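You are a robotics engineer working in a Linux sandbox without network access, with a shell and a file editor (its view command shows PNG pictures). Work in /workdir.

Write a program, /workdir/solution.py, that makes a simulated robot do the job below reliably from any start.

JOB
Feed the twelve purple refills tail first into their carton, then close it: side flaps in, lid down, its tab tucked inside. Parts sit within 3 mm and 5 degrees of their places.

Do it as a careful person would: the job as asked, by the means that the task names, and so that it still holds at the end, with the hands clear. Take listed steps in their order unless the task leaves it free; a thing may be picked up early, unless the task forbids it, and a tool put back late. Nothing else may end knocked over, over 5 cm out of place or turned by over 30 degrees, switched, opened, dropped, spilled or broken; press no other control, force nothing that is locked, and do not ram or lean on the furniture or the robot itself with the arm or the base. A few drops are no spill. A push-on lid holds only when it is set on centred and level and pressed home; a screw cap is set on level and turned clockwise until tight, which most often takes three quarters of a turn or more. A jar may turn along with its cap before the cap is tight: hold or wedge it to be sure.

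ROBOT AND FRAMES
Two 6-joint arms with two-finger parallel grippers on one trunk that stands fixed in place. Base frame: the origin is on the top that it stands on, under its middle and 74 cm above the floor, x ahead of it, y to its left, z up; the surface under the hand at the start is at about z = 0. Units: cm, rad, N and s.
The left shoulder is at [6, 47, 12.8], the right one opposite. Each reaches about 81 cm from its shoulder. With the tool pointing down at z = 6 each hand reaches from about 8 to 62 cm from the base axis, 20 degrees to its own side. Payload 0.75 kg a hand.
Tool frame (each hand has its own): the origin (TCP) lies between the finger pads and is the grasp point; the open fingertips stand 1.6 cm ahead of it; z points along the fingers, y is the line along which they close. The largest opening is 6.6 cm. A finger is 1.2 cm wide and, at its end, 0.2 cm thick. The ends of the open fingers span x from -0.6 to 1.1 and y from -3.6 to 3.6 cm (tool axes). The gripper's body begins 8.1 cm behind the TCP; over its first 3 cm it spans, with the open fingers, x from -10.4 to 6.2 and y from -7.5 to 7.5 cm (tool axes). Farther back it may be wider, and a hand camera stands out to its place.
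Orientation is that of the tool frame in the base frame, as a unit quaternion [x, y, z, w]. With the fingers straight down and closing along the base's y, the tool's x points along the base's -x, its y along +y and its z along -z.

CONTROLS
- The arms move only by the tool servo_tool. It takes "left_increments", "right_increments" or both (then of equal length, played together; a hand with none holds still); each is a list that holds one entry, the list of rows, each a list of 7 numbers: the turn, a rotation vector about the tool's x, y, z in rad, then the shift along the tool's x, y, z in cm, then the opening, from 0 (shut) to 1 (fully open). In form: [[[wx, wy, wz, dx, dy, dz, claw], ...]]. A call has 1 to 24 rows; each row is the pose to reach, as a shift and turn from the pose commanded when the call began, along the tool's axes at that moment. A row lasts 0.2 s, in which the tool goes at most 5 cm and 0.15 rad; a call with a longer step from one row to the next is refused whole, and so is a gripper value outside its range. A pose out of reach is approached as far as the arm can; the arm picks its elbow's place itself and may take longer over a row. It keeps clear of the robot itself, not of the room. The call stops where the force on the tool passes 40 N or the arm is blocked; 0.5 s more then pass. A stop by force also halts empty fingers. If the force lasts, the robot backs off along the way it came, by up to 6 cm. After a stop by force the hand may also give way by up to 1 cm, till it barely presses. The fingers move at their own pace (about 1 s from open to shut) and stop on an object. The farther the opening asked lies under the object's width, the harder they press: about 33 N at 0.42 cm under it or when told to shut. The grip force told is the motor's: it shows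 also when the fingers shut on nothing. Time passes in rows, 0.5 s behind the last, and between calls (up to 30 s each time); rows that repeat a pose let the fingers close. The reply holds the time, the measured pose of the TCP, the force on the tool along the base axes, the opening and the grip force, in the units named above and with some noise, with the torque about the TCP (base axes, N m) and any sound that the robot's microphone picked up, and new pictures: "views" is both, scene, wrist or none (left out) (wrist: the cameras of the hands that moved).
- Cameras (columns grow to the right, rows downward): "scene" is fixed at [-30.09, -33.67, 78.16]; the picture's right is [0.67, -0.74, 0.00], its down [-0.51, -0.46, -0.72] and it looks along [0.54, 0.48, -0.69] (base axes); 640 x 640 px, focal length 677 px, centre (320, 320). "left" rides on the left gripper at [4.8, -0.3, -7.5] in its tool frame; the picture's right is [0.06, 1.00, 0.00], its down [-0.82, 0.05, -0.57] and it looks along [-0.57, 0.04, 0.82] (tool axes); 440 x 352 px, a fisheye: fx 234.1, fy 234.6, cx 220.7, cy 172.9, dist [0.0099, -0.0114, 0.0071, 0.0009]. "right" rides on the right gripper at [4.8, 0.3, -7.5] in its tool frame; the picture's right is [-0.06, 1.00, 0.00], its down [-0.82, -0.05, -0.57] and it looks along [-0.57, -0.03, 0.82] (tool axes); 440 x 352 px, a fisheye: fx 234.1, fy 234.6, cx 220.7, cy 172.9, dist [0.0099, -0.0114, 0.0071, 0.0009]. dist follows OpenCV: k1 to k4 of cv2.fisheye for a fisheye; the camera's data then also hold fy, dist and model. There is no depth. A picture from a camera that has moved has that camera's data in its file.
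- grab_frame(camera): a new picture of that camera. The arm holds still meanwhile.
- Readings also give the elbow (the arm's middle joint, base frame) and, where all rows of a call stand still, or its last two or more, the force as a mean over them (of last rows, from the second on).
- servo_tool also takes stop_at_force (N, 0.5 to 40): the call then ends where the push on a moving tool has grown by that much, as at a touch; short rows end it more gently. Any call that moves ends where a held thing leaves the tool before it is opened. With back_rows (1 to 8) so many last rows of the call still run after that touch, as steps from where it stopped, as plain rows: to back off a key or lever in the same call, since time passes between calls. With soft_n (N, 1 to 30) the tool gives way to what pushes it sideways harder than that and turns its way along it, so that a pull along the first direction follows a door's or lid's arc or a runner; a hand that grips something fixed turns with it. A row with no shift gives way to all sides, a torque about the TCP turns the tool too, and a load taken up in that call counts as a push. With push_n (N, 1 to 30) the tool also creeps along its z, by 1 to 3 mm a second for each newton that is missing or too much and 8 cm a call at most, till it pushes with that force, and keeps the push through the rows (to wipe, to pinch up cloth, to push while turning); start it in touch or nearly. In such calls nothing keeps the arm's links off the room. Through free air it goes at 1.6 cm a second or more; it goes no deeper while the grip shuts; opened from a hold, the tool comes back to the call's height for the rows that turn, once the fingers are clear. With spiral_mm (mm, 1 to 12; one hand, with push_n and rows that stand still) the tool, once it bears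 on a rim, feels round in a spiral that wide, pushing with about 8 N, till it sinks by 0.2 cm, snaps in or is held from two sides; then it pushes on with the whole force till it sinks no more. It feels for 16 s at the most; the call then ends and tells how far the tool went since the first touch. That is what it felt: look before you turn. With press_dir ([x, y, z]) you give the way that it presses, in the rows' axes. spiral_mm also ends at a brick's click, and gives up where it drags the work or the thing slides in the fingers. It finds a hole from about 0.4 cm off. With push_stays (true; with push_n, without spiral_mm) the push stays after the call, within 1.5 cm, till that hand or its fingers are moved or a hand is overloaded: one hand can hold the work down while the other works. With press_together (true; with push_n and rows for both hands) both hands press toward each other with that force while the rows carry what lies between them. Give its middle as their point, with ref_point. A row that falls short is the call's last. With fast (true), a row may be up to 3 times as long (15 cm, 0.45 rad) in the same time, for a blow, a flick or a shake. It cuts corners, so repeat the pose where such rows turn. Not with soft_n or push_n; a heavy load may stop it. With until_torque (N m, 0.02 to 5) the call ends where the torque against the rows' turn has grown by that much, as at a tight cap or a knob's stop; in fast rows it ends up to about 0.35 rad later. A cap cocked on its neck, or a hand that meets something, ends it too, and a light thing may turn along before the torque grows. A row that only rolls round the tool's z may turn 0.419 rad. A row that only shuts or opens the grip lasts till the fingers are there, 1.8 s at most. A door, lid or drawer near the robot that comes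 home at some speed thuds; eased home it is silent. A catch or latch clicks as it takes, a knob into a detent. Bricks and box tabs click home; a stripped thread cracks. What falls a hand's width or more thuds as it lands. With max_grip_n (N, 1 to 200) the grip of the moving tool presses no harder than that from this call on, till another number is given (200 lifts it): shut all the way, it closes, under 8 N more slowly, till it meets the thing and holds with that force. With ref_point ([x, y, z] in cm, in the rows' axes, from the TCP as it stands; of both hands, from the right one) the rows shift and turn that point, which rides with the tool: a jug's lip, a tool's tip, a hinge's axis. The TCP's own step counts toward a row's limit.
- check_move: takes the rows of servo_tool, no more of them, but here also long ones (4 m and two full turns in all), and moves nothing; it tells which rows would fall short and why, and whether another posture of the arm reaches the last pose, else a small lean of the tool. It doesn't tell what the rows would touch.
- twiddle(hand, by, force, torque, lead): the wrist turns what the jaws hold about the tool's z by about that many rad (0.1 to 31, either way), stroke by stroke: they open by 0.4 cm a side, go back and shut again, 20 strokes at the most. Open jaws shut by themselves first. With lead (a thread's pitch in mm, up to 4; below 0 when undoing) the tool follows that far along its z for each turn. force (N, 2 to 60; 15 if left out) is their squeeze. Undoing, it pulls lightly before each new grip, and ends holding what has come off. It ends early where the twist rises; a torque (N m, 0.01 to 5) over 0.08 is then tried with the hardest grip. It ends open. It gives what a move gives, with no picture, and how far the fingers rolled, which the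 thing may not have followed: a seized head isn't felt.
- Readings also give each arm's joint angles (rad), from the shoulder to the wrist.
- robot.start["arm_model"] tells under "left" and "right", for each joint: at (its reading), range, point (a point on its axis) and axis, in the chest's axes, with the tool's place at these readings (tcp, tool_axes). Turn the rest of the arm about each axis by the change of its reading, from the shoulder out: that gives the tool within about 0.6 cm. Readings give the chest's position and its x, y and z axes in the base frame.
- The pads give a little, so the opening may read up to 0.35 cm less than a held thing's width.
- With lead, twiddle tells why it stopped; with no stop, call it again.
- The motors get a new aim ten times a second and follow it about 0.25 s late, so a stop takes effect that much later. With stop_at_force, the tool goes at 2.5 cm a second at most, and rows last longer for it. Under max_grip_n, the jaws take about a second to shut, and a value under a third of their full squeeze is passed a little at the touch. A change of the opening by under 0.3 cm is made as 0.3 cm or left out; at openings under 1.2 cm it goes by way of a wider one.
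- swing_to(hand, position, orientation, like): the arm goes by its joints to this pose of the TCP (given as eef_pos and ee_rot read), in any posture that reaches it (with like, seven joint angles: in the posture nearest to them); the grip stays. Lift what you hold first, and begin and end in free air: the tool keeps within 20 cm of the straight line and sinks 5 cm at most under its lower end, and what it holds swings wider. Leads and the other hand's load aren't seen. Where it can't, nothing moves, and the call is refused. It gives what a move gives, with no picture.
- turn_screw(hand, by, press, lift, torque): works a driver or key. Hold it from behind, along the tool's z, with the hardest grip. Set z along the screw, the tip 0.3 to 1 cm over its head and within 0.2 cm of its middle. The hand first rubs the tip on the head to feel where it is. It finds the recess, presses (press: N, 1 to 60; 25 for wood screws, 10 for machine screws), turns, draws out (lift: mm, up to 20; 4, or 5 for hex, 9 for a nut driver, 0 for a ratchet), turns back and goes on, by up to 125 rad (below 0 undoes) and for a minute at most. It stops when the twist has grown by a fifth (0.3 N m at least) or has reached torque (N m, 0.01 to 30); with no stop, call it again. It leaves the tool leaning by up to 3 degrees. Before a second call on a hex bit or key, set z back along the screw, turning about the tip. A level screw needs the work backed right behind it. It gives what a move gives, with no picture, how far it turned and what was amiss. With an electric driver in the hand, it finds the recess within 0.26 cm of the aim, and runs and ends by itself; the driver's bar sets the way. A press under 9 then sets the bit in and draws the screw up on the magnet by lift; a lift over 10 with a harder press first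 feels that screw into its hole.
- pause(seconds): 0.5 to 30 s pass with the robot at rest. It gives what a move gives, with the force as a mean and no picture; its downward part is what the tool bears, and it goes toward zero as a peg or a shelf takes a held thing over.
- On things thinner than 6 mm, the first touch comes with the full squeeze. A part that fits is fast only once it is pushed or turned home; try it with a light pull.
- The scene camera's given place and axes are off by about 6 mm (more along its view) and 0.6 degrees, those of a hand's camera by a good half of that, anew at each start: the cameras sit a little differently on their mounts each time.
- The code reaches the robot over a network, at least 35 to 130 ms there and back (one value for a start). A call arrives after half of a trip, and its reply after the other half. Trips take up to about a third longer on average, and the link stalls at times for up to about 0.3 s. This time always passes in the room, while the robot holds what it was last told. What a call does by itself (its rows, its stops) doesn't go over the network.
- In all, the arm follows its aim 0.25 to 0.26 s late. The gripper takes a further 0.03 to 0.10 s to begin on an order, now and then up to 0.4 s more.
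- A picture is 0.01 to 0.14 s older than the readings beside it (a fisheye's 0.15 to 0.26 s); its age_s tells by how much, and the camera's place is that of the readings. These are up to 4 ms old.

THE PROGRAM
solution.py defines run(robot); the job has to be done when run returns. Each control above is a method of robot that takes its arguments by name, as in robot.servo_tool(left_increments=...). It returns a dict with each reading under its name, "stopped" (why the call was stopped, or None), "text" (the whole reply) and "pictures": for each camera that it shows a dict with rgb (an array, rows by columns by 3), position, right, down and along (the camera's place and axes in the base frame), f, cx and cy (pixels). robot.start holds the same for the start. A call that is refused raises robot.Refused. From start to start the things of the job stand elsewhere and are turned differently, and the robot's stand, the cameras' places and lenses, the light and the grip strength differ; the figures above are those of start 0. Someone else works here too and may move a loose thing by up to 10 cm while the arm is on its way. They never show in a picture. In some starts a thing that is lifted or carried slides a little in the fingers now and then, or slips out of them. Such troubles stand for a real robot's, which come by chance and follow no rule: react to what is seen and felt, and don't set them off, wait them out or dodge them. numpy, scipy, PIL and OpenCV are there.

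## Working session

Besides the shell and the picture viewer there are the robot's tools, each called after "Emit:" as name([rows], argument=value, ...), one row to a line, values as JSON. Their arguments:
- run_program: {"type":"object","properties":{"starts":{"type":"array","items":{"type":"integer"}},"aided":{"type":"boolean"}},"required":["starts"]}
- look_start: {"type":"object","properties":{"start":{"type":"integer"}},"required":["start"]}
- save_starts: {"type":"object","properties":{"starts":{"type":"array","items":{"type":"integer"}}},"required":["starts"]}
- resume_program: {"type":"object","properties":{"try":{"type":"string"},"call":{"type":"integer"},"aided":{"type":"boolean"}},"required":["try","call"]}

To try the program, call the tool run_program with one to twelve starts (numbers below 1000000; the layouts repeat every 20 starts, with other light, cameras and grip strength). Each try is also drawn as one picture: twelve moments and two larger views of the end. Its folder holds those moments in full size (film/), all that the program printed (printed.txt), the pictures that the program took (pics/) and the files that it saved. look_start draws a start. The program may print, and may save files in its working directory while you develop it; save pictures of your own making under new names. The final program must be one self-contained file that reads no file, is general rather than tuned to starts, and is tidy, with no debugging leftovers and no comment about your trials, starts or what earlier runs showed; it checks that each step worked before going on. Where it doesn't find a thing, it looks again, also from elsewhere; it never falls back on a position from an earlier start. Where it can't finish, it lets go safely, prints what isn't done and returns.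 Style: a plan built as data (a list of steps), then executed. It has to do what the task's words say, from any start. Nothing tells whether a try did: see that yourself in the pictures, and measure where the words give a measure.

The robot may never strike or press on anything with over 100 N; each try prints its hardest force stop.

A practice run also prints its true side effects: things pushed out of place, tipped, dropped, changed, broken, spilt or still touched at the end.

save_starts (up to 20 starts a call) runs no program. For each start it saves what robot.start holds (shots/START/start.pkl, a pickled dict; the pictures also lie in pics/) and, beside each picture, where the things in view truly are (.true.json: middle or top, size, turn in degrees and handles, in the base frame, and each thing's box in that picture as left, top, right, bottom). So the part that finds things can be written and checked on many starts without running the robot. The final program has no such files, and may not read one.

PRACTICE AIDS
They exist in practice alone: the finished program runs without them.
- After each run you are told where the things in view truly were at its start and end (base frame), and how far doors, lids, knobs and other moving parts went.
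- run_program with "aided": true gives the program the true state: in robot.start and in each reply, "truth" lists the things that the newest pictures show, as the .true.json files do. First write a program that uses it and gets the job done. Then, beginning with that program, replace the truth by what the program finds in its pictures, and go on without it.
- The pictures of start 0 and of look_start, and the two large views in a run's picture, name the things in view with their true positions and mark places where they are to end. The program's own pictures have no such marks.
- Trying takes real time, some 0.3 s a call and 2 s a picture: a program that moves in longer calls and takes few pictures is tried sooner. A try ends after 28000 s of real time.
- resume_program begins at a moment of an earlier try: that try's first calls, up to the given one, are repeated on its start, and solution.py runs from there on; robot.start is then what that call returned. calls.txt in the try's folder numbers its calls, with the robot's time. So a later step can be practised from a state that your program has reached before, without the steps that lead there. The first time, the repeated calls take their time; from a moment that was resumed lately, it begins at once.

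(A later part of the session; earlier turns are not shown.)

```bash
cd /workdir; cat dev/fit.py dev/hand.py
```

```text
from scipy.ndimage import map_coordinates
DIM=dict(mx=8.37,my=26.86,mz=0.83,hx=3.83,hy=4.22,hz=6.97,rx=1.62,ry=7.21,rz=6.02)
RIM_Z=20.1; HALF_X=2.05; HALF_Y=2.7
SLOTS=[(x,sg*y) for sg in (1,-1) for y in (22.5,18.,13.5) for x in (-4.,4.)]
def boxes(D=DIM):
    B=[((-D['mx'],-D['my'],D['mz']-.001),(D['mx'],D['my'],D['mz'])),((-D['hx'],-D['hy'],D['mz']),(D['hx'],D['hy'],D['hz']))]
    B+=[((x-D['rx'],y-D['ry'],D['mz']),(x+D['rx'],y+D['ry'],D['rz'])) for x in (-4,4) for y in (-18,18)]
    return np.array(B,float)
def hiders(slots=SLOTS):
    B=[((-2.2,-2.85,6),(2.2,2.85,20.1)),((-2.1,-3.7,20),(2.1,3.7,22)),((2,-2.8,20),(3.4,2.8,22.5)),((3,-2.8,21.5),(5.3,2.8,25))]
    B+=[((x-.3,y-1.45,6),(x+.3,y+1.45,19.4)) for x,y in slots]
    return np.array(B,float)
def edge_samples(B,step=0.6,ref=None):
    P=[];T=[];I=[]
    for i,(lo,hi) in enumerate(B):
        rlo,rhi=(lo,hi) if ref is None else ref[i]
        for a in range(3):
            u,v=(a+1)%3,(a+2)%3; n=max(1,int((rhi[a]-rlo[a])/step))
            for cu in (lo[u],hi[u]):
                for cv in (lo[v],hi[v]):
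                    p=np.zeros((n,3)); p[:,u]=cu; p[:,v]=cv; p[:,a]=lo[a]+(hi[a]-lo[a])*(np.arange(n)+.5)/n
                    P.append(p); T.append(np.tile(np.eye(3)[a],(n,1))); I+=[i]*n
    return np.concatenate(P),np.concatenate(T),np.array(I)
def first_hit(o,d,B):
    d=np.where(abs(d)<1e-9,1e-9,d)[:,None,:]
    a=(B[None,:,0]-o)/d; b=(B[None,:,1]-o)/d
    near=np.minimum(a,b).max(-1); far=np.maximum(a,b).min(-1)
    t=np.where((near<far)&(near>0),near,np.inf)
    return np.where(np.isfinite(t.min(1)),t.argmin(1),-1),t.min(1)
def warmth(rgb,sigma=0.7):
    g=cv2.GaussianBlur(rgb.astype(np.float32),(0,0),sigma); return g[...,0]-g[...,2]
def sample(img,uv): return map_coordinates(img,[uv[...,1],uv[...,0]],order=1,mode='nearest')
def seen_edges(cam,P,T,I,B,H,free,gap=2.5):
    lo,hi=B[I,0],B[I,1]
    facing=((P<=lo+1e-6)&(cam.p<lo))|((P>=hi-1e-6)&(cam.p>hi))
    outline=np.where(I==0,P[:,2]>=hi[:,2]-1e-6,facing.sum(1)==1)
    uv=cam.project(P); t=cam.project(P+.05*T)-uv; ln=np.linalg.norm(t,axis=1); n=np.stack([-t[:,1],t[:,0]],1)/(ln[:,None]+1e-9)
    h,w=free.shape
    ok=outline&((P-cam.p)@cam.R[:,2]>1)&(uv[:,0]>4)&(uv[:,0]<w-5)&(uv[:,1]>4)&(uv[:,1]<h-5)&(ln>.03)
    k=np.flatnonzero(ok); k=k[sample(free,uv[k])>.5]
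    A=np.concatenate([B,H]); 
    ia,ta=first_hit(cam.p,cam.ray(uv[k]+gap*n[k]),A); ib,tb=first_hit(cam.p,cam.ray(uv[k]-gap*n[k]),A)
    wa=ia!=0
    use=(wa!=(ib!=0))&(np.where(wa,ia,ib)==np.where(I[k]==0,-1,I[k]))
    # the face inside the edge has to be wide enough to show
    sg=np.where(wa,1,-1)[:,None]; t=np.where(wa,ta,tb); t=np.where(np.isfinite(t),t,0)
    Q=cam.p+cam.ray(uv[k]+WIDE*sg*n[k])*first_hit(cam.p,cam.ray(uv[k]+WIDE*sg*n[k]),B)[1].clip(0,999)[:,None]
    use&=(I[k]==0)|((abs(Q-P[k])*facing[k]).sum(1)<.01)
    return k[use],uv[k][use],(n[k]*sg)[use]
WIDE=2.0
def find_edges(W,uv,n,reach):
    s=np.arange(-reach-1,reach+1.01,.5)
    prof=sample(W,uv[:,None]+s[None,:,None]*n[:,None]); g=prof[:,4:]-prof[:,:-4]; s=s[2:-2]
    j=np.clip((g*(1-.3*(s/reach)**2)).argmax(1),1,len(s)-2); r=np.arange(len(j))
    a,b,c=g[r,j-1],g[r,j],g[r,j+1]
    off=s[j]+.5*np.clip(.5*(a-c)/np.minimum(a-2*b+c,-1e-6),-1,1)
    return off,b
def moved(cam,x):
    c=copy.copy(cam); c.p=cam.p+x[:3]; c.R=rv(x[3:])@cam.R; return c
def refine(cam,W,free,H,D=DIM,reaches=(8,5,3,2,2),prior=None,sig=(3,3,3,10,10,10)):
    prior=prior or cam; Pm=np.diag(1/np.r_[sig[:3],np.radians(sig[3:])]**2)
    B=boxes(D); P,T,I=edge_samples(B)
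    for reach in reaches:
        k,uv,n=seen_edges(cam,P,T,I,B,H,free); off,g=find_edges(W,uv,n,reach)
        ok=g>.25*np.percentile(g,75); k,uv,n,off=k[ok],uv[ok],n[ok],off[ok]-.48
        J=np.stack([((moved(cam,e).project(P[k])-uv)*n).sum(1)/e.sum() for e in np.eye(6)*1e-4],1)
        x=np.zeros(6); sc=max(.5,reach/4)
        for _ in range(8):
            res=off-J@x; w=1/(1+(res/sc)**2)
            x=np.linalg.solve(J.T@(J*w[:,None])+Pm,J.T@(w*off)-Pm@np.r_[cam.p-prior.p,logR(cam.R@prior.R.T)])
        cam=moved(cam,x)
    return cam,dict(k=k,q=uv+off[:,None]*n,n=n,res=off-J@x,seen=len(ok),info=J.T@(J*w[:,None]))
import copy
def coarse(cam,W,free,H,D=DIM,span=8,step=1.0):
    """search over the camera's turn"""
    B=boxes(D); P,T,I=edge_samples(B,1.0)
    k,uv,n=seen_edges(cam,P,T,I,B,H,np.ones_like(free))
    Wb=cv2.GaussianBlur(W,(0,0),1.5); best=(-1e9,None)
    g=np.radians(np.arange(-span,span+.01,step))
    grid=np.array([(a,b,c) for a in g for b in g for c in g[::2]])
    J=np.stack([(moved(cam,np.r_[0,0,0,cam.R@e]).project(P[k])-uv)/.02 for e in np.eye(3)*.02],-1)
    U=uv[None]+np.einsum('nij,gj->gni',J,grid)
    def at(img,q): return img[np.clip(q[...,1]+.5,0,img.shape[0]-1).astype(int),np.clip(q[...,0]+.5,0,img.shape[1]-1).astype(int)]
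    sc=(np.clip(at(Wb,U+3*n)-at(Wb,U-3*n),-40,60)*at(free,U)).mean(1)
    return moved(cam,np.r_[0,0,0,cam.R@grid[sc.argmax()]])
def free_mask(rgb,M=None,width=6.6):
    free=np.ones(rgb.shape[:2],np.uint8)
    if M is None: return free.astype(np.float32)
    h,w=free.shape
    for m in (1,-1):
        V=(FINGER-[0,(6.6-width)/2,0])*[1,m,1]
        uv=M.project(np.array([V[0],(V[0]+V[1])/2,V[1],V[2],V[3],V[3]+.45*(V[3]-V[2])]))
        side=w+50 if m==1 else -50
        poly=np.vstack([[side,uv[0,1]-12],uv[0]-[0,10],uv[1:],[uv[-1,0],h+50],[side,h+50]])
        cv2.fillPoly(free,[np.round(poly).astype(np.int32)],0)
    return cv2.erode(free,np.ones((9,9),np.uint8)).astype(np.float32)

FINGER=np.array([[1.852,5.299,-3.171],[.858,3.332,1.637],[-.105,3.286,1.532],[-2.067,3.772,-4.5]])
def finger_points():
    P=[];T=[]
    for m in (1,-1):
        W=FINGER*[1,m,1]
        for a,t in ((0,np.linspace(.05,.92,14)),(1,np.linspace(.25,.75,5)),(2,np.linspace(.04,.95,24))):
            P.append(W[a]+t[:,None]*(W[a+1]-W[a])); T.append(np.tile(m*unit(W[a+1]-W[a]),(len(t),1)))
    return np.concatenate(P),np.concatenate(T)
def mount(pic,p,R):
    """the hand camera in the tool frame, from the outline of the open fingers"""
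    c=Cam(pic); c.p=R.T@(c.p-p); c.R=R.T@c.R
    L=np.sqrt(cv2.GaussianBlur(c.rgb.astype(np.float32),(0,0),.7).mean(2)); P,T=finger_points(); x=np.zeros(6)
    prior=np.diag(1/np.array([.3,.3,.4,.0035,.0035,.0035])**2)/9
    for reach in (20,12,6,3,2):
        m=moved(c,x); uv=m.project(P); t=m.project(P+.02*T)-uv; n=np.stack([-t[:,1],t[:,0]],1); n/=np.linalg.norm(n,axis=1)[:,None]
        off,g=find_edges(L,uv,n,reach); ok=g>.3*np.median(g)
        J=np.stack([((moved(c,x+e).project(P)-uv)*n).sum(1)/1e-4 for e in np.eye(6)*1e-4],1); dx=np.zeros(6)
        for _ in range(10):
            res=off-J@dx; w=ok/(1+(res/max(.5,reach/5))**2); dx=np.linalg.solve(J.T@(J*w[:,None])+prior,J.T@(w*off)-prior@x)
        x+=dx
    return moved(c,x),np.median(abs(res))

class Hand:
    def __init__(s,b,h,O):
        s.b=b; s.h=h; s.O=np.array(O,float); s.sg=1 if h=='left' else -1
        s.M,_=mount(b.r.start['pictures'][h],*b.read(h)) if b.r.start['clock']==0 else (None,0)
        s.dp=np.zeros(3); s.dR=np.eye(3); s.known=False; s.slots=list(SLOTS); s.k=0
    def true(s):
        p,R=s.b.read(s.h); return p-s.O+s.dp,s.dR@R
    def cam(s,pic):
        p,R=s.true(); c=Cam(pic); c.p=p+R@s.M.p; c.R=R@s.M.R; return c
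    def see(s,name=None,quiet=False):
        pic=s.b.shot(s.h); c=s.cam(pic); H=hiders(s.slots); W=warmth(c.rgb); fr=free_mask(c.rgb,s.M,s.b.last[s.h+'_grip_width'])
        p0,R0=s.true()
        c=coarse(c,W,fr,H,span=3 if s.known else 8); c,o=refine(c,W,fr,H); s.known=True
        Rt=c.R@s.M.R.T; pt=c.p-Rt@s.M.p; p,R=s.b.read(s.h)
        s.dp=pt-(p-s.O); s.dR=Rt@R.T
        if not quiet: print(f'[{s.b.n}] see',name,s.h,'p',pt,'jump',pt-p0,np.degrees(logR(Rt@R0.T)),'dp',s.dp,'dR',np.degrees(logR(s.dR)),len(o['k']),round(np.median(abs(o['res'])),2))
        if name: pickle.dump(dict(pic=pic,cam=(c.p,c.R),M=(s.M.p,s.M.R),last={k:v for k,v in s.b.last.items() if k!='pictures'},truth=s.b.truth,O=s.O,slots=s.slots,h=s.h),open(f'{s.b.n:03d}_{name}.pkl','wb'))
        return c
    def way(s,way,**kw):
        p0,R0=s.true(); pc,Rc=s.b.cmd[s.h]
        return s.b.path(s.h,[(pc+np.array(t[0])-p0,t[1]@R0.T@Rc,*t[2:]) for t in way],**kw)
    def go(s,p,R,**kw): return s.way([(p,R)],**kw)
    def settle(s,p,R,tol=.06,n=4,loud=False,**kw):
        for i in range(n):
            pt,Rt=s.true(); e=np.array(p)-pt; a=logR(R@Rt.T)
            if loud: print('   settle',e,np.degrees(a))
            if np.linalg.norm(e)<tol and np.linalg.norm(a)<.005: break
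            s.go(p,R,**kw)
    def claw(s,c,hold=3,**kw): return s.b.path(s.h,[(*s.b.cmd[s.h],c)],hold=hold,**kw)
    def swing(s,p,R,like=None): return s.b.swing(s.h,np.array(p)+s.O-s.dp,s.dR.T@R,like)
def tr(b,O,near=None,r=3.6):
    out=[]
    for t in b.truth or []:
        c=np.array(t['centre'])-O
        if 'now' in t: out.append(f"{t['name'][18:]} {t['now']}")
        elif 'carton' in t['name']: out.append(f"carton {c} {t['yaw']} {t['tilt']}")
        elif not any(np.linalg.norm(c-[x,y,10.3])<.15 for x,y in SLOTS): out.append(f"\n       refill {c} yaw {t['yaw']} tilt {t['tilt']} {t['foot_top_z']}")
    print('   truth:',' | '.join(sorted(out,key=lambda s:s[0]=='\n')))
```

```bash
cd /workdir; cat dev/e3.py; cat mont.py show.py; grep -v refill runs/005_start0/printed.txt | head -120
```

```text
def run(robot):
    b=Bot(robot); O=np.array([18.8,.5,0])
    L=Hand(b,'left',O); Rr=Hand(b,'right',O)
    b.go('left',[27,22,33]); b.go('right',[28,-22,34])
    R=tilted('left',40); R2=tilted('right',60)
    L.swing([0,20,30],R,like=[.8,-.4,0,2,.5,.9,2.3]); L.see('ov')
    Rr.swing([0,-18,30],R2,like=[.8,-.4,0,2,-.5,.9,-2.3]); b.say('right'); Rr.see('ov')
    Rr.settle([0,-10,26],R2,n=2); Rr.see('obs')
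    L.settle([0,7,26],R,n=2); L.see('a')
    L.claw(0)
    tip=np.array([-.1,0,1.55])
    def to(p,look=True,n=2,**kw):
        L.settle(np.array(p)-R@tip,R,n=n,v=1,**kw); pt,Rt=L.true()
        if look: Rr.see('obs',quiet=True); print(b.n,'want',p,'tip',pt+Rt@tip,b.last['left_wrist_force']); tr(b,O)
    to([0,4.6,21.2]); to([0,2.7,21.2]); to([0,4.6,21.2]); to([0,1.7,21.2]); to([0,1.7,23]); to([0,1.7,20.5]); to([0,1.7,23]); to([0,1.7,20.0]); to([0,1.7,19.6]);  to([0,1.7,23]); robot.pause(seconds=10); to([0,1.7,23])
    # lid
    to([0,4,26],False); to([6.5,4,26],False); to([6.5,0,26],False)
    to([6.5,0,24.2]); to([4.5,0,24.2]); to([2.5,0,24.2]); to([.5,0,24.2]); to([.5,0,27]); to([.5,0,22]); to([.5,0,27]); to([.5,0,21]); to([.5,0,20.2]); to([.5,0,27])
import sys
from PIL import Image, ImageDraw
def mont(files,out='v/a.png',cols=3,scale=1.2,crop=None,gain=1.0):
    ims=[Image.open(f).convert('RGB') for f in files]
    if crop: ims=[i.crop(crop) for i in ims]
    w,h=[int(x*scale) for x in ims[0].size]
    W=Image.new('RGB',(w*min(cols,len(ims)),h*((len(ims)+cols-1)//cols)))
    for k,(i,f) in enumerate(zip(ims,files)):
        s=min(w/i.size[0],h/i.size[1]); i=i.resize((int(i.size[0]*s),int(i.size[1]*s)),Image.LANCZOS)
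        if gain!=1: i=i.point(lambda v:int(255*(v/255)**(1/gain)))
        ImageDraw.Draw(i).text((3,3),f.split('/')[-1],fill=(255,255,0)); W.paste(i,(k%cols*w,k//cols*h))
    W.save(out)
if __name__=='__main__':
    import argparse
    a=argparse.ArgumentParser(); a.add_argument('f',nargs='+'); a.add_argument('-o',default='v/a.png'); a.add_argument('-c',type=int,default=3); a.add_argument('-s',type=float,default=1.2); a.add_argument('-g',type=float,default=1); a.add_argument('-k',type=int,nargs=4)
    a=a.parse_args(); mont(a.f,a.o,a.c,a.s,a.k,a.g)
import sys,glob
exec(open('dev/base.py').read())
def overlay(f,scale=2,crop=(110,0,330,352),gain=.65):
    d=pickle.load(open(f,'rb')); c=Cam(d['pic']); c.p,c.R=d['cam']
    im=cv2.resize((255*(c.rgb/255)**gain).astype(np.uint8),None,fx=scale,fy=scale,interpolation=cv2.INTER_CUBIC)
    for u in c.project(np.array([[a*2.05,b*2.7,20.1] for a in (-1,1) for b in (-1,1)])): cv2.circle(im,tuple(int((v+.5)*scale) for v in u),2,(0,255,0),-1)
    im=im[int(crop[1]*scale):int(crop[3]*scale),int(crop[0]*scale):int(crop[2]*scale)].copy()
    cv2.putText(im,f.split('/')[-1][:-4],(3,14),0,.5,(255,255,0),1); return im
def grid(ims,cols,out='v/a.png'):
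    ims=ims+[ims[0]*0]*(-len(ims)%cols)
    cv2.imwrite(out,np.vstack([np.hstack(ims[i:i+cols]) for i in range(0,len(ims),cols)])[...,::-1])
if __name__=='__main__':
    import argparse
    a=argparse.ArgumentParser(); a.add_argument('f',nargs='+'); a.add_argument('-c',type=int,default=4); a.add_argument('-s',type=float,default=2); a.add_argument('-k',type=int,nargs=4,default=(110,0,330,352)); a=a.parse_args()
    grid([overlay(f,a.s,a.k) for f in a.f],a.c)
[4] see ov left p [ 0.45 19.94 28.68] jump [ 0.49 -0.04 -0.8 ] [ 2.97 -4.59 -2.  ] dp [ 0.49 -0.04 -0.8 ] dR [ 2.97 -4.59 -2.  ] 246 0.18
[5] t=9.8  right p [ 18.84 -17.38  29.51] off [ 0.04  0.12 -0.49] roff [-0.56  0.59 -0.22] F [2.5, 3.0, 0.6] w 6.6 0.1 q [0.766, -0.602, 0.0, 2.215, -2.229, -0.908, -1.148]
[6] see ov right p [ -1.16 -18.    28.92] jump [-1.2  -0.12 -0.59] [-1.34  0.92  1.18] dp [-1.2  -0.12 -0.59] dR [-1.34  0.92  1.18] 307 0.2
[9] see obs right p [-0.25 -9.87 26.04] jump [-0.28  0.04  0.05] [ 0.38 -0.41  0.55] dp [-1.48 -0.08 -0.54] dR [-0.97  0.51  1.73] 250 0.22
[12] see a left p [-0.38  6.73 26.1 ] jump [-0.52 -0.18  0.08] [-1.53 -0.12 -0.13] dp [-0.02 -0.23 -0.72] dR [ 1.44 -4.74 -2.06] 277 0.19
16 want [0, 4.6, 21.2] tip [ 0.03  4.56 21.33] [-0.4, -0.1, 1.7]
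   truth: left flap 112.0 | lid 122.0 | tuck tab 12.0 | right flap 118.0
19 want [0, 2.7, 21.2] tip [-0.1   2.66 21.12] [-1.1, 6.5, -2.4]
   truth: left flap 71.9 | lid 121.9 | tuck tab 12.0 | right flap 118.0
22 want [0, 4.6, 21.2] tip [-0.05  4.67 21.27] [2.2, -7.3, 1.1]
   truth: left flap 86.4 | lid 121.9 | tuck tab 12.0 | right flap 118.0
25 want [0, 1.7, 21.2] tip [ 0.21  1.64 21.24] [-2.5, 8.0, -2.5]
   truth: left flap 48.0 | lid 121.9 | tuck tab 12.0 | right flap 118.0
28 want [0, 1.7, 23] tip [-0.19  1.49 22.85] [2.0, -4.2, -0.4]
   truth: left flap 71.9 | lid 121.8 | tuck tab 12.0 | right flap 118.0
31 want [0, 1.7, 20.5] tip [-0.1   1.49 21.24] [2.3, -8.9, 6.7]
   truth: left flap 47.7 | lid 121.8 | right flap 118.0 | tuck tab 12.0
34 want [0, 1.7, 23] tip [ 0.18  1.7  23.12] [-1.5, 3.0, -1.8]
   truth: left flap 76.1 | lid 121.7 | tuck tab 12.0 | right flap 118.0
37 want [0, 1.7, 20.0] tip [ 0.17  1.37 20.65] [0.6, -6.5, 6.0]
   truth: left flap 20.5 | lid 121.7 | right flap 118.0 | tuck tab 12.0 | 
40 want [0, 1.7, 19.6] tip [-0.01  1.61 19.96] [1.7, -5.9, 14.8]
   truth: left flap -0.1 | lid 121.6 | right flap 118.0 | tuck tab 12.0 | 
43 want [0, 1.7, 23] tip [-0.    1.68 22.24] [-0.2, -1.0, -4.6]
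   truth: left flap 39.3 | lid 121.5 | tuck tab 12.0 | right flap 118.0 | 
46 want [0, 1.7, 23] tip [ 0.01  1.61 23.23] [1.5, -3.2, -2.0]
   truth: left flap 39.3 | lid 121.5 | tuck tab 12.0 | right flap 118.0 | 
55 want [6.5, 0, 24.2] tip [ 6.28 -0.16 24.11] [2.4, -3.8, 2.7]
   truth: tuck tab 12.0 | lid 121.5 | left flap 39.3 | right flap 118.0 | 
58 want [4.5, 0, 24.2] tip [ 4.46  0.11 23.93] [2.4, -2.0, -2.4]
   truth: tuck tab 40.9 | lid 119.8 | left flap 39.8 | right flap 118.0 | 
61 want [2.5, 0, 24.2] tip [ 2.28 -0.02 24.29] [1.6, -4.4, 0.8]
   truth: tuck tab 32.5 | lid 87.3 | left flap 40.0 | right flap 118.0 | 
64 want [0.5, 0, 24.2] tip [ 0.52  0.05 24.14] [2.5, -5.1, 1.6]
   truth: tuck tab 23.0 | lid 72.2 | left flap 40.0 | right flap 118.0 | 
67 want [0.5, 0, 27] tip [ 0.36 -0.04 27.28] [-2.6, 4.0, -4.8]
   truth: tuck tab 23.0 | lid 88.6 | left flap 39.9 | right flap 118.0 | 
70 want [0.5, 0, 22] tip [ 0.51  0.03 22.39] [1.5, -1.4, 3.0]
   truth: tuck tab 17.3 | lid 95.9 | left flap 40.0 | right flap 118.0 | 
73 want [0.5, 0, 27] tip [ 0.39 -0.16 27.01] [-2.8, 3.1, -1.5]
   truth: tuck tab 16.5 | lid 92.8 | right flap 118.0 | left flap 40.1 | 
76 want [0.5, 0, 21] tip [ 0.53  0.01 21.19] [-0.6, 1.8, 1.7]
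   truth: lid 95.4 | left flap 40.2 | tuck tab 15.9 | right flap 118.0 | 
79 want [0.5, 0, 20.2] tip [ 0.5  -0.08 20.16] [-0.6, 0.4, 1.6]
   truth: lid 98.7 | left flap 38.0 | right flap 118.0 | tuck tab 13.2 | 
82 want [0.5, 0, 27] tip [ 0.86  0.06 26.93] [1.2, 0.1, -3.5]
   truth: tuck tab 16.0 | lid 92.8 | left flap 39.7 | right flap 118.0 | 
```

View /workdir/start0/pics/000_scene.png

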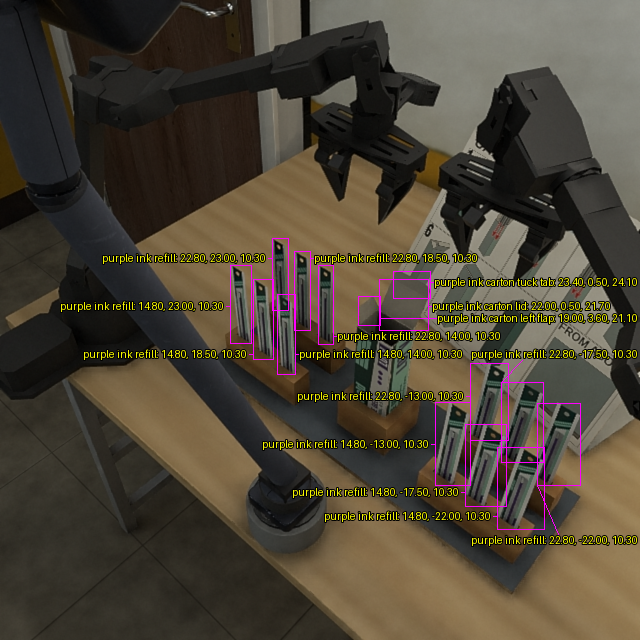

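```bash
cd /workdir; ls runs/005_start0 | head -80; ls runs/005_start0/film runs/005_start0/pics | head -60; cat shots/0/pics/*scene*.true.json 2>/dev/null | head -c 5000; ls shots/0 shots/0/*
```

```text
004_ov.pkl
006_ov.pkl
009_obs.pkl
012_a.pkl
016_obs.pkl
019_obs.pkl
022_obs.pkl
025_obs.pkl
028_obs.pkl
031_obs.pkl
034_obs.pkl
037_obs.pkl
040_obs.pkl
043_obs.pkl
046_obs.pkl
055_obs.pkl
058_obs.pkl
061_obs.pkl
064_obs.pkl
067_obs.pkl
070_obs.pkl
073_obs.pkl
076_obs.pkl
079_obs.pkl
082_obs.pkl
calls.txt
film
film.png
pics
printed.txt
solution.py
runs/005_start0/film:
00_0s.png
01_6s.png
02_18s.png
03_23s.png
04_29s.png
05_41s.png
06_55s.png
07_68s.png
08_74s.png
09_80s.png
10_91s.png
11_93s.png

runs/005_start0/pics:
000_left.json
000_left.png
000_right.json
000_right.png
000_scene.json
000_scene.png
005_left.json
005_left.png
007_right.json
007_right.png
011_right.json
011_right.png
014_left.json
014_left.png
019_right.json
019_right.png
022_right.json
022_right.png
026_right.json
026_right.png
029_right.json
029_right.png
033_right.json
033_right.png
036_right.json
036_right.png
040_right.json
040_right.png
043_right.json
043_right.png
047_right.json
047_right.png
050_right.json
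050_right.png
055_right.json
055_right.png
066_right.json
066_right.png
069_right.json
069_right.png
072_right.json
072_right.png
076_right.json
076_right.png
079_right.json
{"time_s": 0.0, "things": [{"name": "purple ink refill", "centre": [14.8, 14.0, 10.3], "size": [18.0, 2.7, 0.4], "yaw": 180.0, "tilt": 90, "foot_top_z": [1.3, 19.3], "box": [277, 294, 295, 374]}, {"name": "purple ink refill", "centre": [22.8, 14.0, 10.3], "size": [18.0, 2.7, 0.4], "yaw": 180.0, "tilt": 90, "foot_top_z": [1.3, 19.3], "box": [318, 265, 333, 344]}, {"name": "purple ink refill", "centre": [14.8, 18.5, 10.3], "size": [18.0, 2.7, 0.4], "yaw": 180.0, "tilt": 90, "foot_top_z": [1.3, 19.3], "box": [253, 279, 273, 359]}, {"name": "purple ink refill", "centre": [22.8, 18.5, 10.3], "size": [18.0, 2.7, 0.4], "yaw": 180.0, "tilt": 90, "foot_top_z": [1.3, 19.3], "box": [294, 251, 310, 330]}, {"name": "purple ink refill", "centre": [14.8, 23.0, 10.3], "size": [18.0, 2.7, 0.4], "yaw": 180.0, "tilt": 90, "foot_top_z": [1.3, 19.3], "box": [230, 265, 251, 343]}, {"name": "purple ink refill", "centre": [22.8, 23.0, 10.3], "size": [18.0, 2.7, 0.4], "yaw": 180.0, "tilt": 90, "foot_top_z": [1.3, 19.3], "box": [272, 238, 288, 310]}, {"name": "purple ink refill", "centre": [14.8, -13.0, 10.3], "size": [18.0, 2.7, 0.4], "yaw": 180.0, "tilt": 90, "foot_top_z": [1.3, 19.3], "box": [435, 402, 470, 485]}, {"name": "purple ink refill", "centre": [22.8, -13.0, 10.3], "size": [18.0, 2.7, 0.4], "yaw": 180.0, "tilt": 90, "foot_top_z": [1.3, 19.3], "box": [470, 363, 508, 440]}, {"name": "purple ink refill", "centre": [14.8, -17.5, 10.3], "size": [18.0, 2.7, 0.4], "yaw": 180.0, "tilt": 90, "foot_top_z": [1.3, 19.3], "box": [465, 424, 506, 506]}, {"name": "purple ink refill", "centre": [22.8, -17.5, 10.3], "size": [18.0,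 2.7, 0.4], "yaw": 180.0, "tilt": 90, "foot_top_z": [1.3, 19.3], "box": [501, 382, 543, 462]}, {"name": "purple ink refill", "centre": [14.8, -22.0, 10.3], "size": [18.0, 2.7, 0.4], "yaw": 180.0, "tilt": 90, "foot_top_z": [1.3, 19.3], "box": [497, 447, 544, 529]}, {"name": "purple ink refill", "centre": [22.8, -22.0, 10.3], "size": [18.0, 2.7, 0.4], "yaw": 180.0, "tilt": 90, "foot_top_z": [1.3, 19.3], "box": [537, 403, 580, 485]}, {"name": "purple ink carton tuck tab", "centre": [23.4, 0.5, 24.1], "handles": [[23.6, 0.5, 24.6]], "moves": "turns", "axis": [0.0, -1.0, 0.0], "pivot": [23.2, 0.5, 23.5], "now": 12.0, "shut_open": [100.0, 0.0], "box": [393, 271, 430, 298]}, {"name": "purple ink carton lid", "centre": [22.0, 0.5, 21.7], "handles": [[23.1, 0.5, 23.3]], "moves": "turns", "axis": [0.0, 1.0, 0.0], "pivot": [20.9, 0.5, 20.1], "now": 122.0, "shut_open": [0.0, 150.0], "box": [379, 279, 428, 330]}, {"name": "purple ink carton right flap", "centre": [19.0, -2.7, 21.0], "handles": [[18.8, -3.1, 21.7]], "moves": "turns", "axis": [1.0, 0.0, 0.0], "pivot": [18.8, -2.2, 20.1], "now": 118.0, "shut_open": [0.0, 140.0]}, {"name": "purple ink carton left flap", "centre": [19.0, 3.6, 21.1], "handles": [[18.8, 3.9, 21.7]], "moves": "turns", "axis": [-1.0, 0.0, 0.0], "pivot": [18.8, 3.2, 20.1], "now": 112.0, "shut_open": [0.0, 140.0], "box": [358, 296, 380, 325]}]}shots/0/start.pkl

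shots/0:
pics
start.pkl

shots/0/pics:
000_left.json
000_left.png
000_left.true.json
000_right.json
000_right.png
000_right.true.json
000_scene.json
000_scene.png
000_scene.true.json
```

```bash
cd /workdir; python3 show.py runs/005_start0/0{16,25,43,58,61,64,70,79}_obs.pkl -c 4 -s 2.2 -k 110 0 330 230
```

```text
(no output)
```

View /workdir/v/a.png

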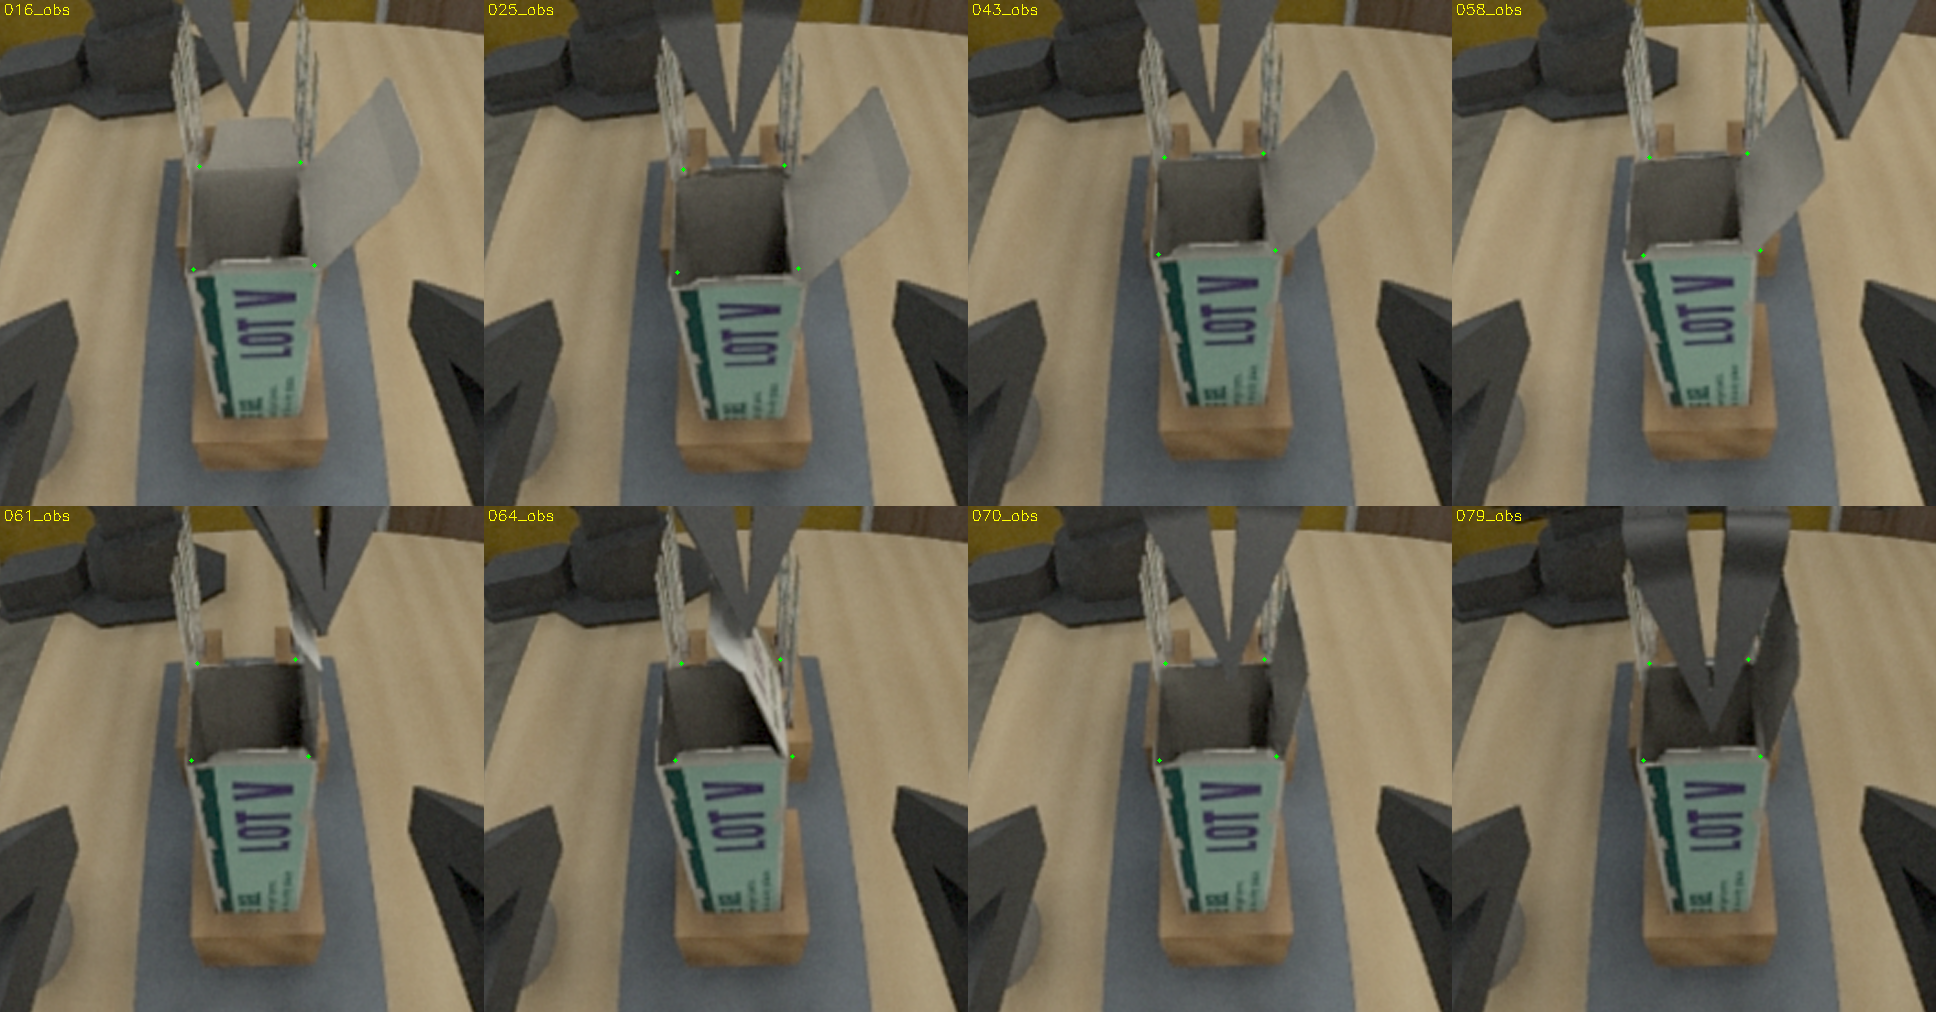

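```bash
cd /workdir; ls -la v; grep -h -o '"name": "purple ink carton"[^}]*}' -r shots/*/pics/*.true.json | sort | uniq -c | head -5; cat runs/004_start0/printed.txt | head -70
```

```text
total 5456
drwxr-xr-x 2 agent agent    4096 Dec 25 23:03 .
drwxr-xr-x 8 agent agent    4096 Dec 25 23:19 ..
-rw-r--r-- 1 agent agent 2261711 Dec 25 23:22 a.png
-rw-r--r-- 1 agent agent 3310261 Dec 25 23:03 b.png
[4] see ov left p [ 0.4  19.94 28.77] jump [ 0.39 -0.   -0.73] [ 2.84 -4.47 -1.77] dp [ 0.39 -0.   -0.73] dR [ 2.84 -4.47 -1.77] 372 0.13
   settle [-0.11 -0.15 -0.12] [ 0.51 -0.06 -1.48]
   settle [ 0.2  -0.08  0.09] [ 0.07 -0.09  0.4 ]
   settle [ 0.18 -0.07  0.23] [-0.38 -0.27  0.62]
   settle [-0.01  0.02  0.19] [-0.07 -0.04  0.04]
[10] see pre left p [-4.14 23.03 21.69] jump [-0.17  0.06 -0.16] [-0.07  0.02 -0.26] dp [ 0.23  0.06 -0.89] dR [ 2.76 -4.46 -2.02] 295 0.13
   settle [ 0.14 -0.03  0.31] [ 0.01 -0.16 -0.01]
   settle [ 0.01 -0.03 -0.21] [ 0.09 -0.09 -0.03]
   settle [-0.09 -0.05 -0.25] [ 0.15  0.12 -0.18]
   settle [-0.09  0.1  -0.24] [0.25 0.48 0.13]
[15] see pre left p [-4.05 22.94 22.14] jump [-0.02  0.    0.02] [-0.19 -0.09  0.16] dp [ 0.21  0.06 -0.86] dR [ 2.57 -4.55 -1.86] 301 0.12
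   settle [ 0.05  0.06 -3.14] [0.17 0.16 0.02]
   settle [ 0.13 -0.05  0.02] [ 0.24 -0.02  0.25]
   settle [ 0.02 -0.11  0.28] [-0.42 -0.32 -0.19]
   settle [-0.03 -0.09  0.31] [-0.48 -0.14 -0.42]
[20] see at left p [-4.19 22.94 19.01] jump [-0.15  0.04 -0.08] [ 0.47 -0.07 -0.47] dp [ 0.06  0.1  -0.94] dR [ 3.03 -4.62 -2.35] 266 0.11
   settle [ 0.19  0.06 -0.01] [-0.32 -0.18  0.79]
   settle [-0.01  0.06 -0.12] [-0.    0.2   0.16]
   settle [-0.1   0.09 -0.21] [ 0.34  0.06 -0.21]
   settle [-0.06 -0.01 -0.05] [ 0.26  0.19 -0.08]
[25] t=27.3 shut left p [14.8  23.49 19.89] off [ 0.01  0.16 -0.41] roff [0.55 0.22 0.15] F [2.5, 0.9, 2.7] w 0.07 32.7 q [0.813, -0.749, 0.0, 2.466, 0.642, 0.955, 2.204]
[26] see shut left p [-3.96 23.07 18.99] jump [-0.02 -0.01  0.04] [-0.13 -0.01 -0.08] dp [ 0.04  0.08 -0.9 ] dR [ 2.9  -4.64 -2.42] 197 0.1
   truth: left flap 112.0 | lid 121.9 | tuck tab 12.0 | carton [ 0.   0.  10.7] -90.0 0
mid in tool [-5.16  0.08  7.02]
[27] t=29.2  left p [14.8  23.52 26.48] off [ 0.01  0.19 -0.82] roff [0.95 0.48 0.12] F [-1.5, 2.8, -5.6] w 0.07 33.3 q [0.813, -0.754, 0.0, 2.244, 0.565, 1.148, 2.356]
[28] see up left p [-3.73 23.02 25.61] jump [ 0.23 -0.08  0.03] [-0.15  0.08  1.03] dp [ 0.27  0.   -0.87] dR [ 2.79 -4.54 -1.39] 264 0.13
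   pred [-3.73 22.49 16.91]
   truth: left flap 112.0 | lid 121.9 | tuck tab 12.0 | right flap 118.0 | 
       refill [-3.6 22.4 16.9] yaw -152.0 tilt 90 [7.9, 25.9]
   settle [-0.33  0.19  0.11] [-0.46 -0.09  0.03]
   settle [-0.16  0.42  0.33] [-0.49 -0.26  0.01]
   settle [-0.08  0.11  0.08] [-0.19  0.27 -0.17]
   settle [ 0.03  0.03 -0.02] [ 0.14  0.14 -0.02]
[33] see over left p [-0.92 -0.21 41.04] jump [-0.89 -0.73  0.33] [-1.57 -0.98  1.38] dp [-0.62 -0.73 -0.54] dR [ 1.29 -5.5   0.08] 344 0.27
   pred [-0.74 -1.02 32.37]
   truth: tuck tab 12.0 | lid 121.9 | left flap 112.0 | right flap 118.0 | 
       refill [-0.1 -1.  32.3] yaw -84.0 tilt 90 [23.3, 41.4]
   settle [ 0.92  0.76 -2.35] [ 1.7   1.12 -1.41]
   settle [0.25 0.02 0.07] [-0.17 -0.44  0.17]
   settle [ 0.09 -0.04  0.12] [-0.16 -0.14  0.06]
   settle [ 0.06  0.   -0.1 ] [0.31 0.1  0.26]
[38] see over left p [ 1.16  0.88 38.6 ] jump [ 1.19  0.26 -0.15] [-0.1   1.55 -0.48] dp [ 0.56 -0.47 -0.69] dR [ 1.17 -3.96 -0.41] 347 0.15
   pred [ 0.94  0.3  29.91]
   truth: tuck tab 12.0 | lid 121.9 | left flap 112.0 | right flap 118.0 | 
       refill [ 0.6  0.2 29.9] yaw -162.0 tilt 89 [20.9, 38.9]
[41] t=45.3  left p [18.05  1.91 23.48] off [ 0.01  0.47 -1.07] roff [1.53 0.62 0.58] F [-1.6, 5.6, -2.3] w 0.07 32.9 q [1.185, -0.038, 0.0, 1.763, 0.421, 0.792, 2.588]
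[42] see in left p [-0.83  0.97 22.85] jump [-0.65  0.03  0.06] [ 0.19 -0.68 -2.23] dp [-0.08 -0.44 -0.63] dR [ 1.29 -4.65 -2.64] 210 0.12
   want [0, 0, 14] pred [-0.74  0.44 14.15]
   truth: left flap 112.0 | lid 121.9 | right flap 118.0 | tuck tab 12.0 | 
       refill [-0.8  0.4 14.1] yaw -5.0 tilt 91 [5.1, 23.1]
[44] t=47.9  left p [18.89  0.32 23.31] off [-0.03  0.17 -1.17] roff [ 1.34  0.17 -0.57] F [-0.1, 2.3, 0.7] w 0.07 33.4 q [1.185, 0.016, 0.0, 1.705, 0.408, 0.785, 2.623]
[45] see in left p [-0.17 -0.67 22.72] jump [-0.18 -0.04  0.04] [ 0.2  -0.29  0.03] dp [-0.26 -0.49 -0.59] dR [ 1.5  -4.94 -2.62] 211 0.18
   want [0, -1, 14] pred [-0.09 -1.23 14.03]
   truth: right flap 118.0 | lid 121.9 | left flap 112.0 | tuck tab 12.0 | 
       refill [-0.1 -1.2 14. ] yaw -27.0 tilt 91 [5.0, 23.0]
[47] t=50.1  left p [19.01  0.02 23.18] off [-0.18  0.36 -1.3 ] roff [ 1.74  0.34 -0.1 ] F [-3.7, 8.6, -2.5] w 0.07 33.3 q [1.185, 0.028, 0.0, 1.691, 0.408, 0.791, 2.637]
[48] see in left p [-0.09 -0.97 22.61] jump [-0.03 -0.01  0.02] [-0.1  -0.06  0.02] dp [-0.3  -0.49 -0.57] dR [ 1.4  -5.   -2.59] 206 0.18
   want [0, -1.5, 14] pred [-0.07 -1.49 13.92]
   truth: right flap 118.0 | lid 121.9 | left flap 112.0 | tuck tab 12.0 | 
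       refill [-0.1 -1.4 13.9] yaw 82.0 tilt 90 [4.8, 22.9]
[49] t=51.2  left p [19.13 -0.43 23.22] off [-0.14  0.38 -1.34] roff [ 1.95  0.27 -0.25] F [-2.9, 10.4, -3.8] w 0.07 32.9 q [1.185, 0.044, 0.0, 1.67, 0.407, 0.799, 2.637]
[50] see in left p [ 0.02 -1.45 22.67] jump [-0.02 -0.03  0.02] [ 0.2  -0.07  0.01] dp [-0.31 -0.52 -0.55] dR [ 1.61 -5.06 -2.58] 208 0.12
   want [0, -2, 14] pred [ 0.03 -1.94 13.97]
   truth: right flap 118.0 | lid 121.8 | left flap 112.0 | tuck tab 12.0 | 
       refill [ 0.  -1.6 13.9] yaw 99.0 tilt 90 [4.8, 22.9]
[52] t=53.4  left p [19.13  0.16 23.24] off [-0.13 -0.34 -1.58] roff [ 1.74  0.69 -0.07] F [2.6, -8.8, 1.1] w 0.07 33.0 q [1.176, 0.023, 0.0, 1.702, 0.428, 0.784, 2.618]
[53] see in left p [-0.03 -0.66 22.58] jump [-0.05  0.2  -0.11] [-0.4  -0.1  -0.07] dp [-0.36 -0.32 -0.66] dR [ 1.21 -5.17 -2.64] 208 0.17
   want [0, -1.3, 14] pred [-0.02 -1.3  13.89]
   truth: right flap 118.0 | lid 121.8 | left flap 112.0 | tuck tab 12.0 | 
       refill [ 0.1 -1.1 13.9] yaw 93.0 tilt 90 [4.9, 22.9]
```

```bash
cd /workdir; cat t9.py | head -60; ls t*.py; grep -l -i "sheet\|warp" t*.py; python3 mont.py shots/{0,1,2,3,4,5}/pics/000_scene.png -c 3 -s 1
```

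```text
import glob,sys
exec(open('dev/base.py').read()); exec(open('dev/fit.py').read())
np.set_printoptions(precision=2,suppress=True,linewidth=170)
ims=[]
for n in ('033','066','128'):
    f=glob.glob(f'runs/004_start0/{n}*.pkl')[0]
    d=pickle.load(open(f,'rb')); h=d['h']; c=Cam(d['pic']); c.p,c.R=d['cam']; M=Cam(d['pic']); M.p,M.R=d['M']
    p,R=np.array(d['last'][h+'_eef_pos'])-d['O'],Rot.from_quat(d['last'][h+'_ee_rot']).as_matrix()
    W=warmth(c.rgb); fr=free_mask(c.rgb,M,d['last'][h+'_grip_width'])
    for it in range(6):
        c,o=refine(c,W,fr,hiders(d['slots']))
        Rt=c.R@M.R.T; pt=c.p-Rt@M.p
        print(f[-13:-4],p,'dp',pt-p,'dR',np.degrees(logR(Rt@R.T)),len(o['k']),round(np.median(abs(o['res'])),2))
    S=5; im=cv2.resize(np.clip(W*2+100,0,255).astype(np.uint8),None,fx=S,fy=S,interpolation=cv2.INTER_NEAREST); im=np.dstack([im]*3)
    for q,nn,r in zip(o['q'],o['n'],o['res']):
        a=(q+.5)*S; cv2.line(im,tuple(a.astype(int)),tuple((a+nn*r*25).astype(int)),(255,0,0),1); cv2.circle(im,tuple(a.astype(int)),1,(0,255,0),-1)
    ims.append(im[:1750,800:1400])
cv2.imwrite('v/a.png',np.hstack(ims)[...,::-1])
t1.py
t2.py
t3.py
t4.py
t5.py
t6.py
t7.py
t8.py
t9.py
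t1.py
```

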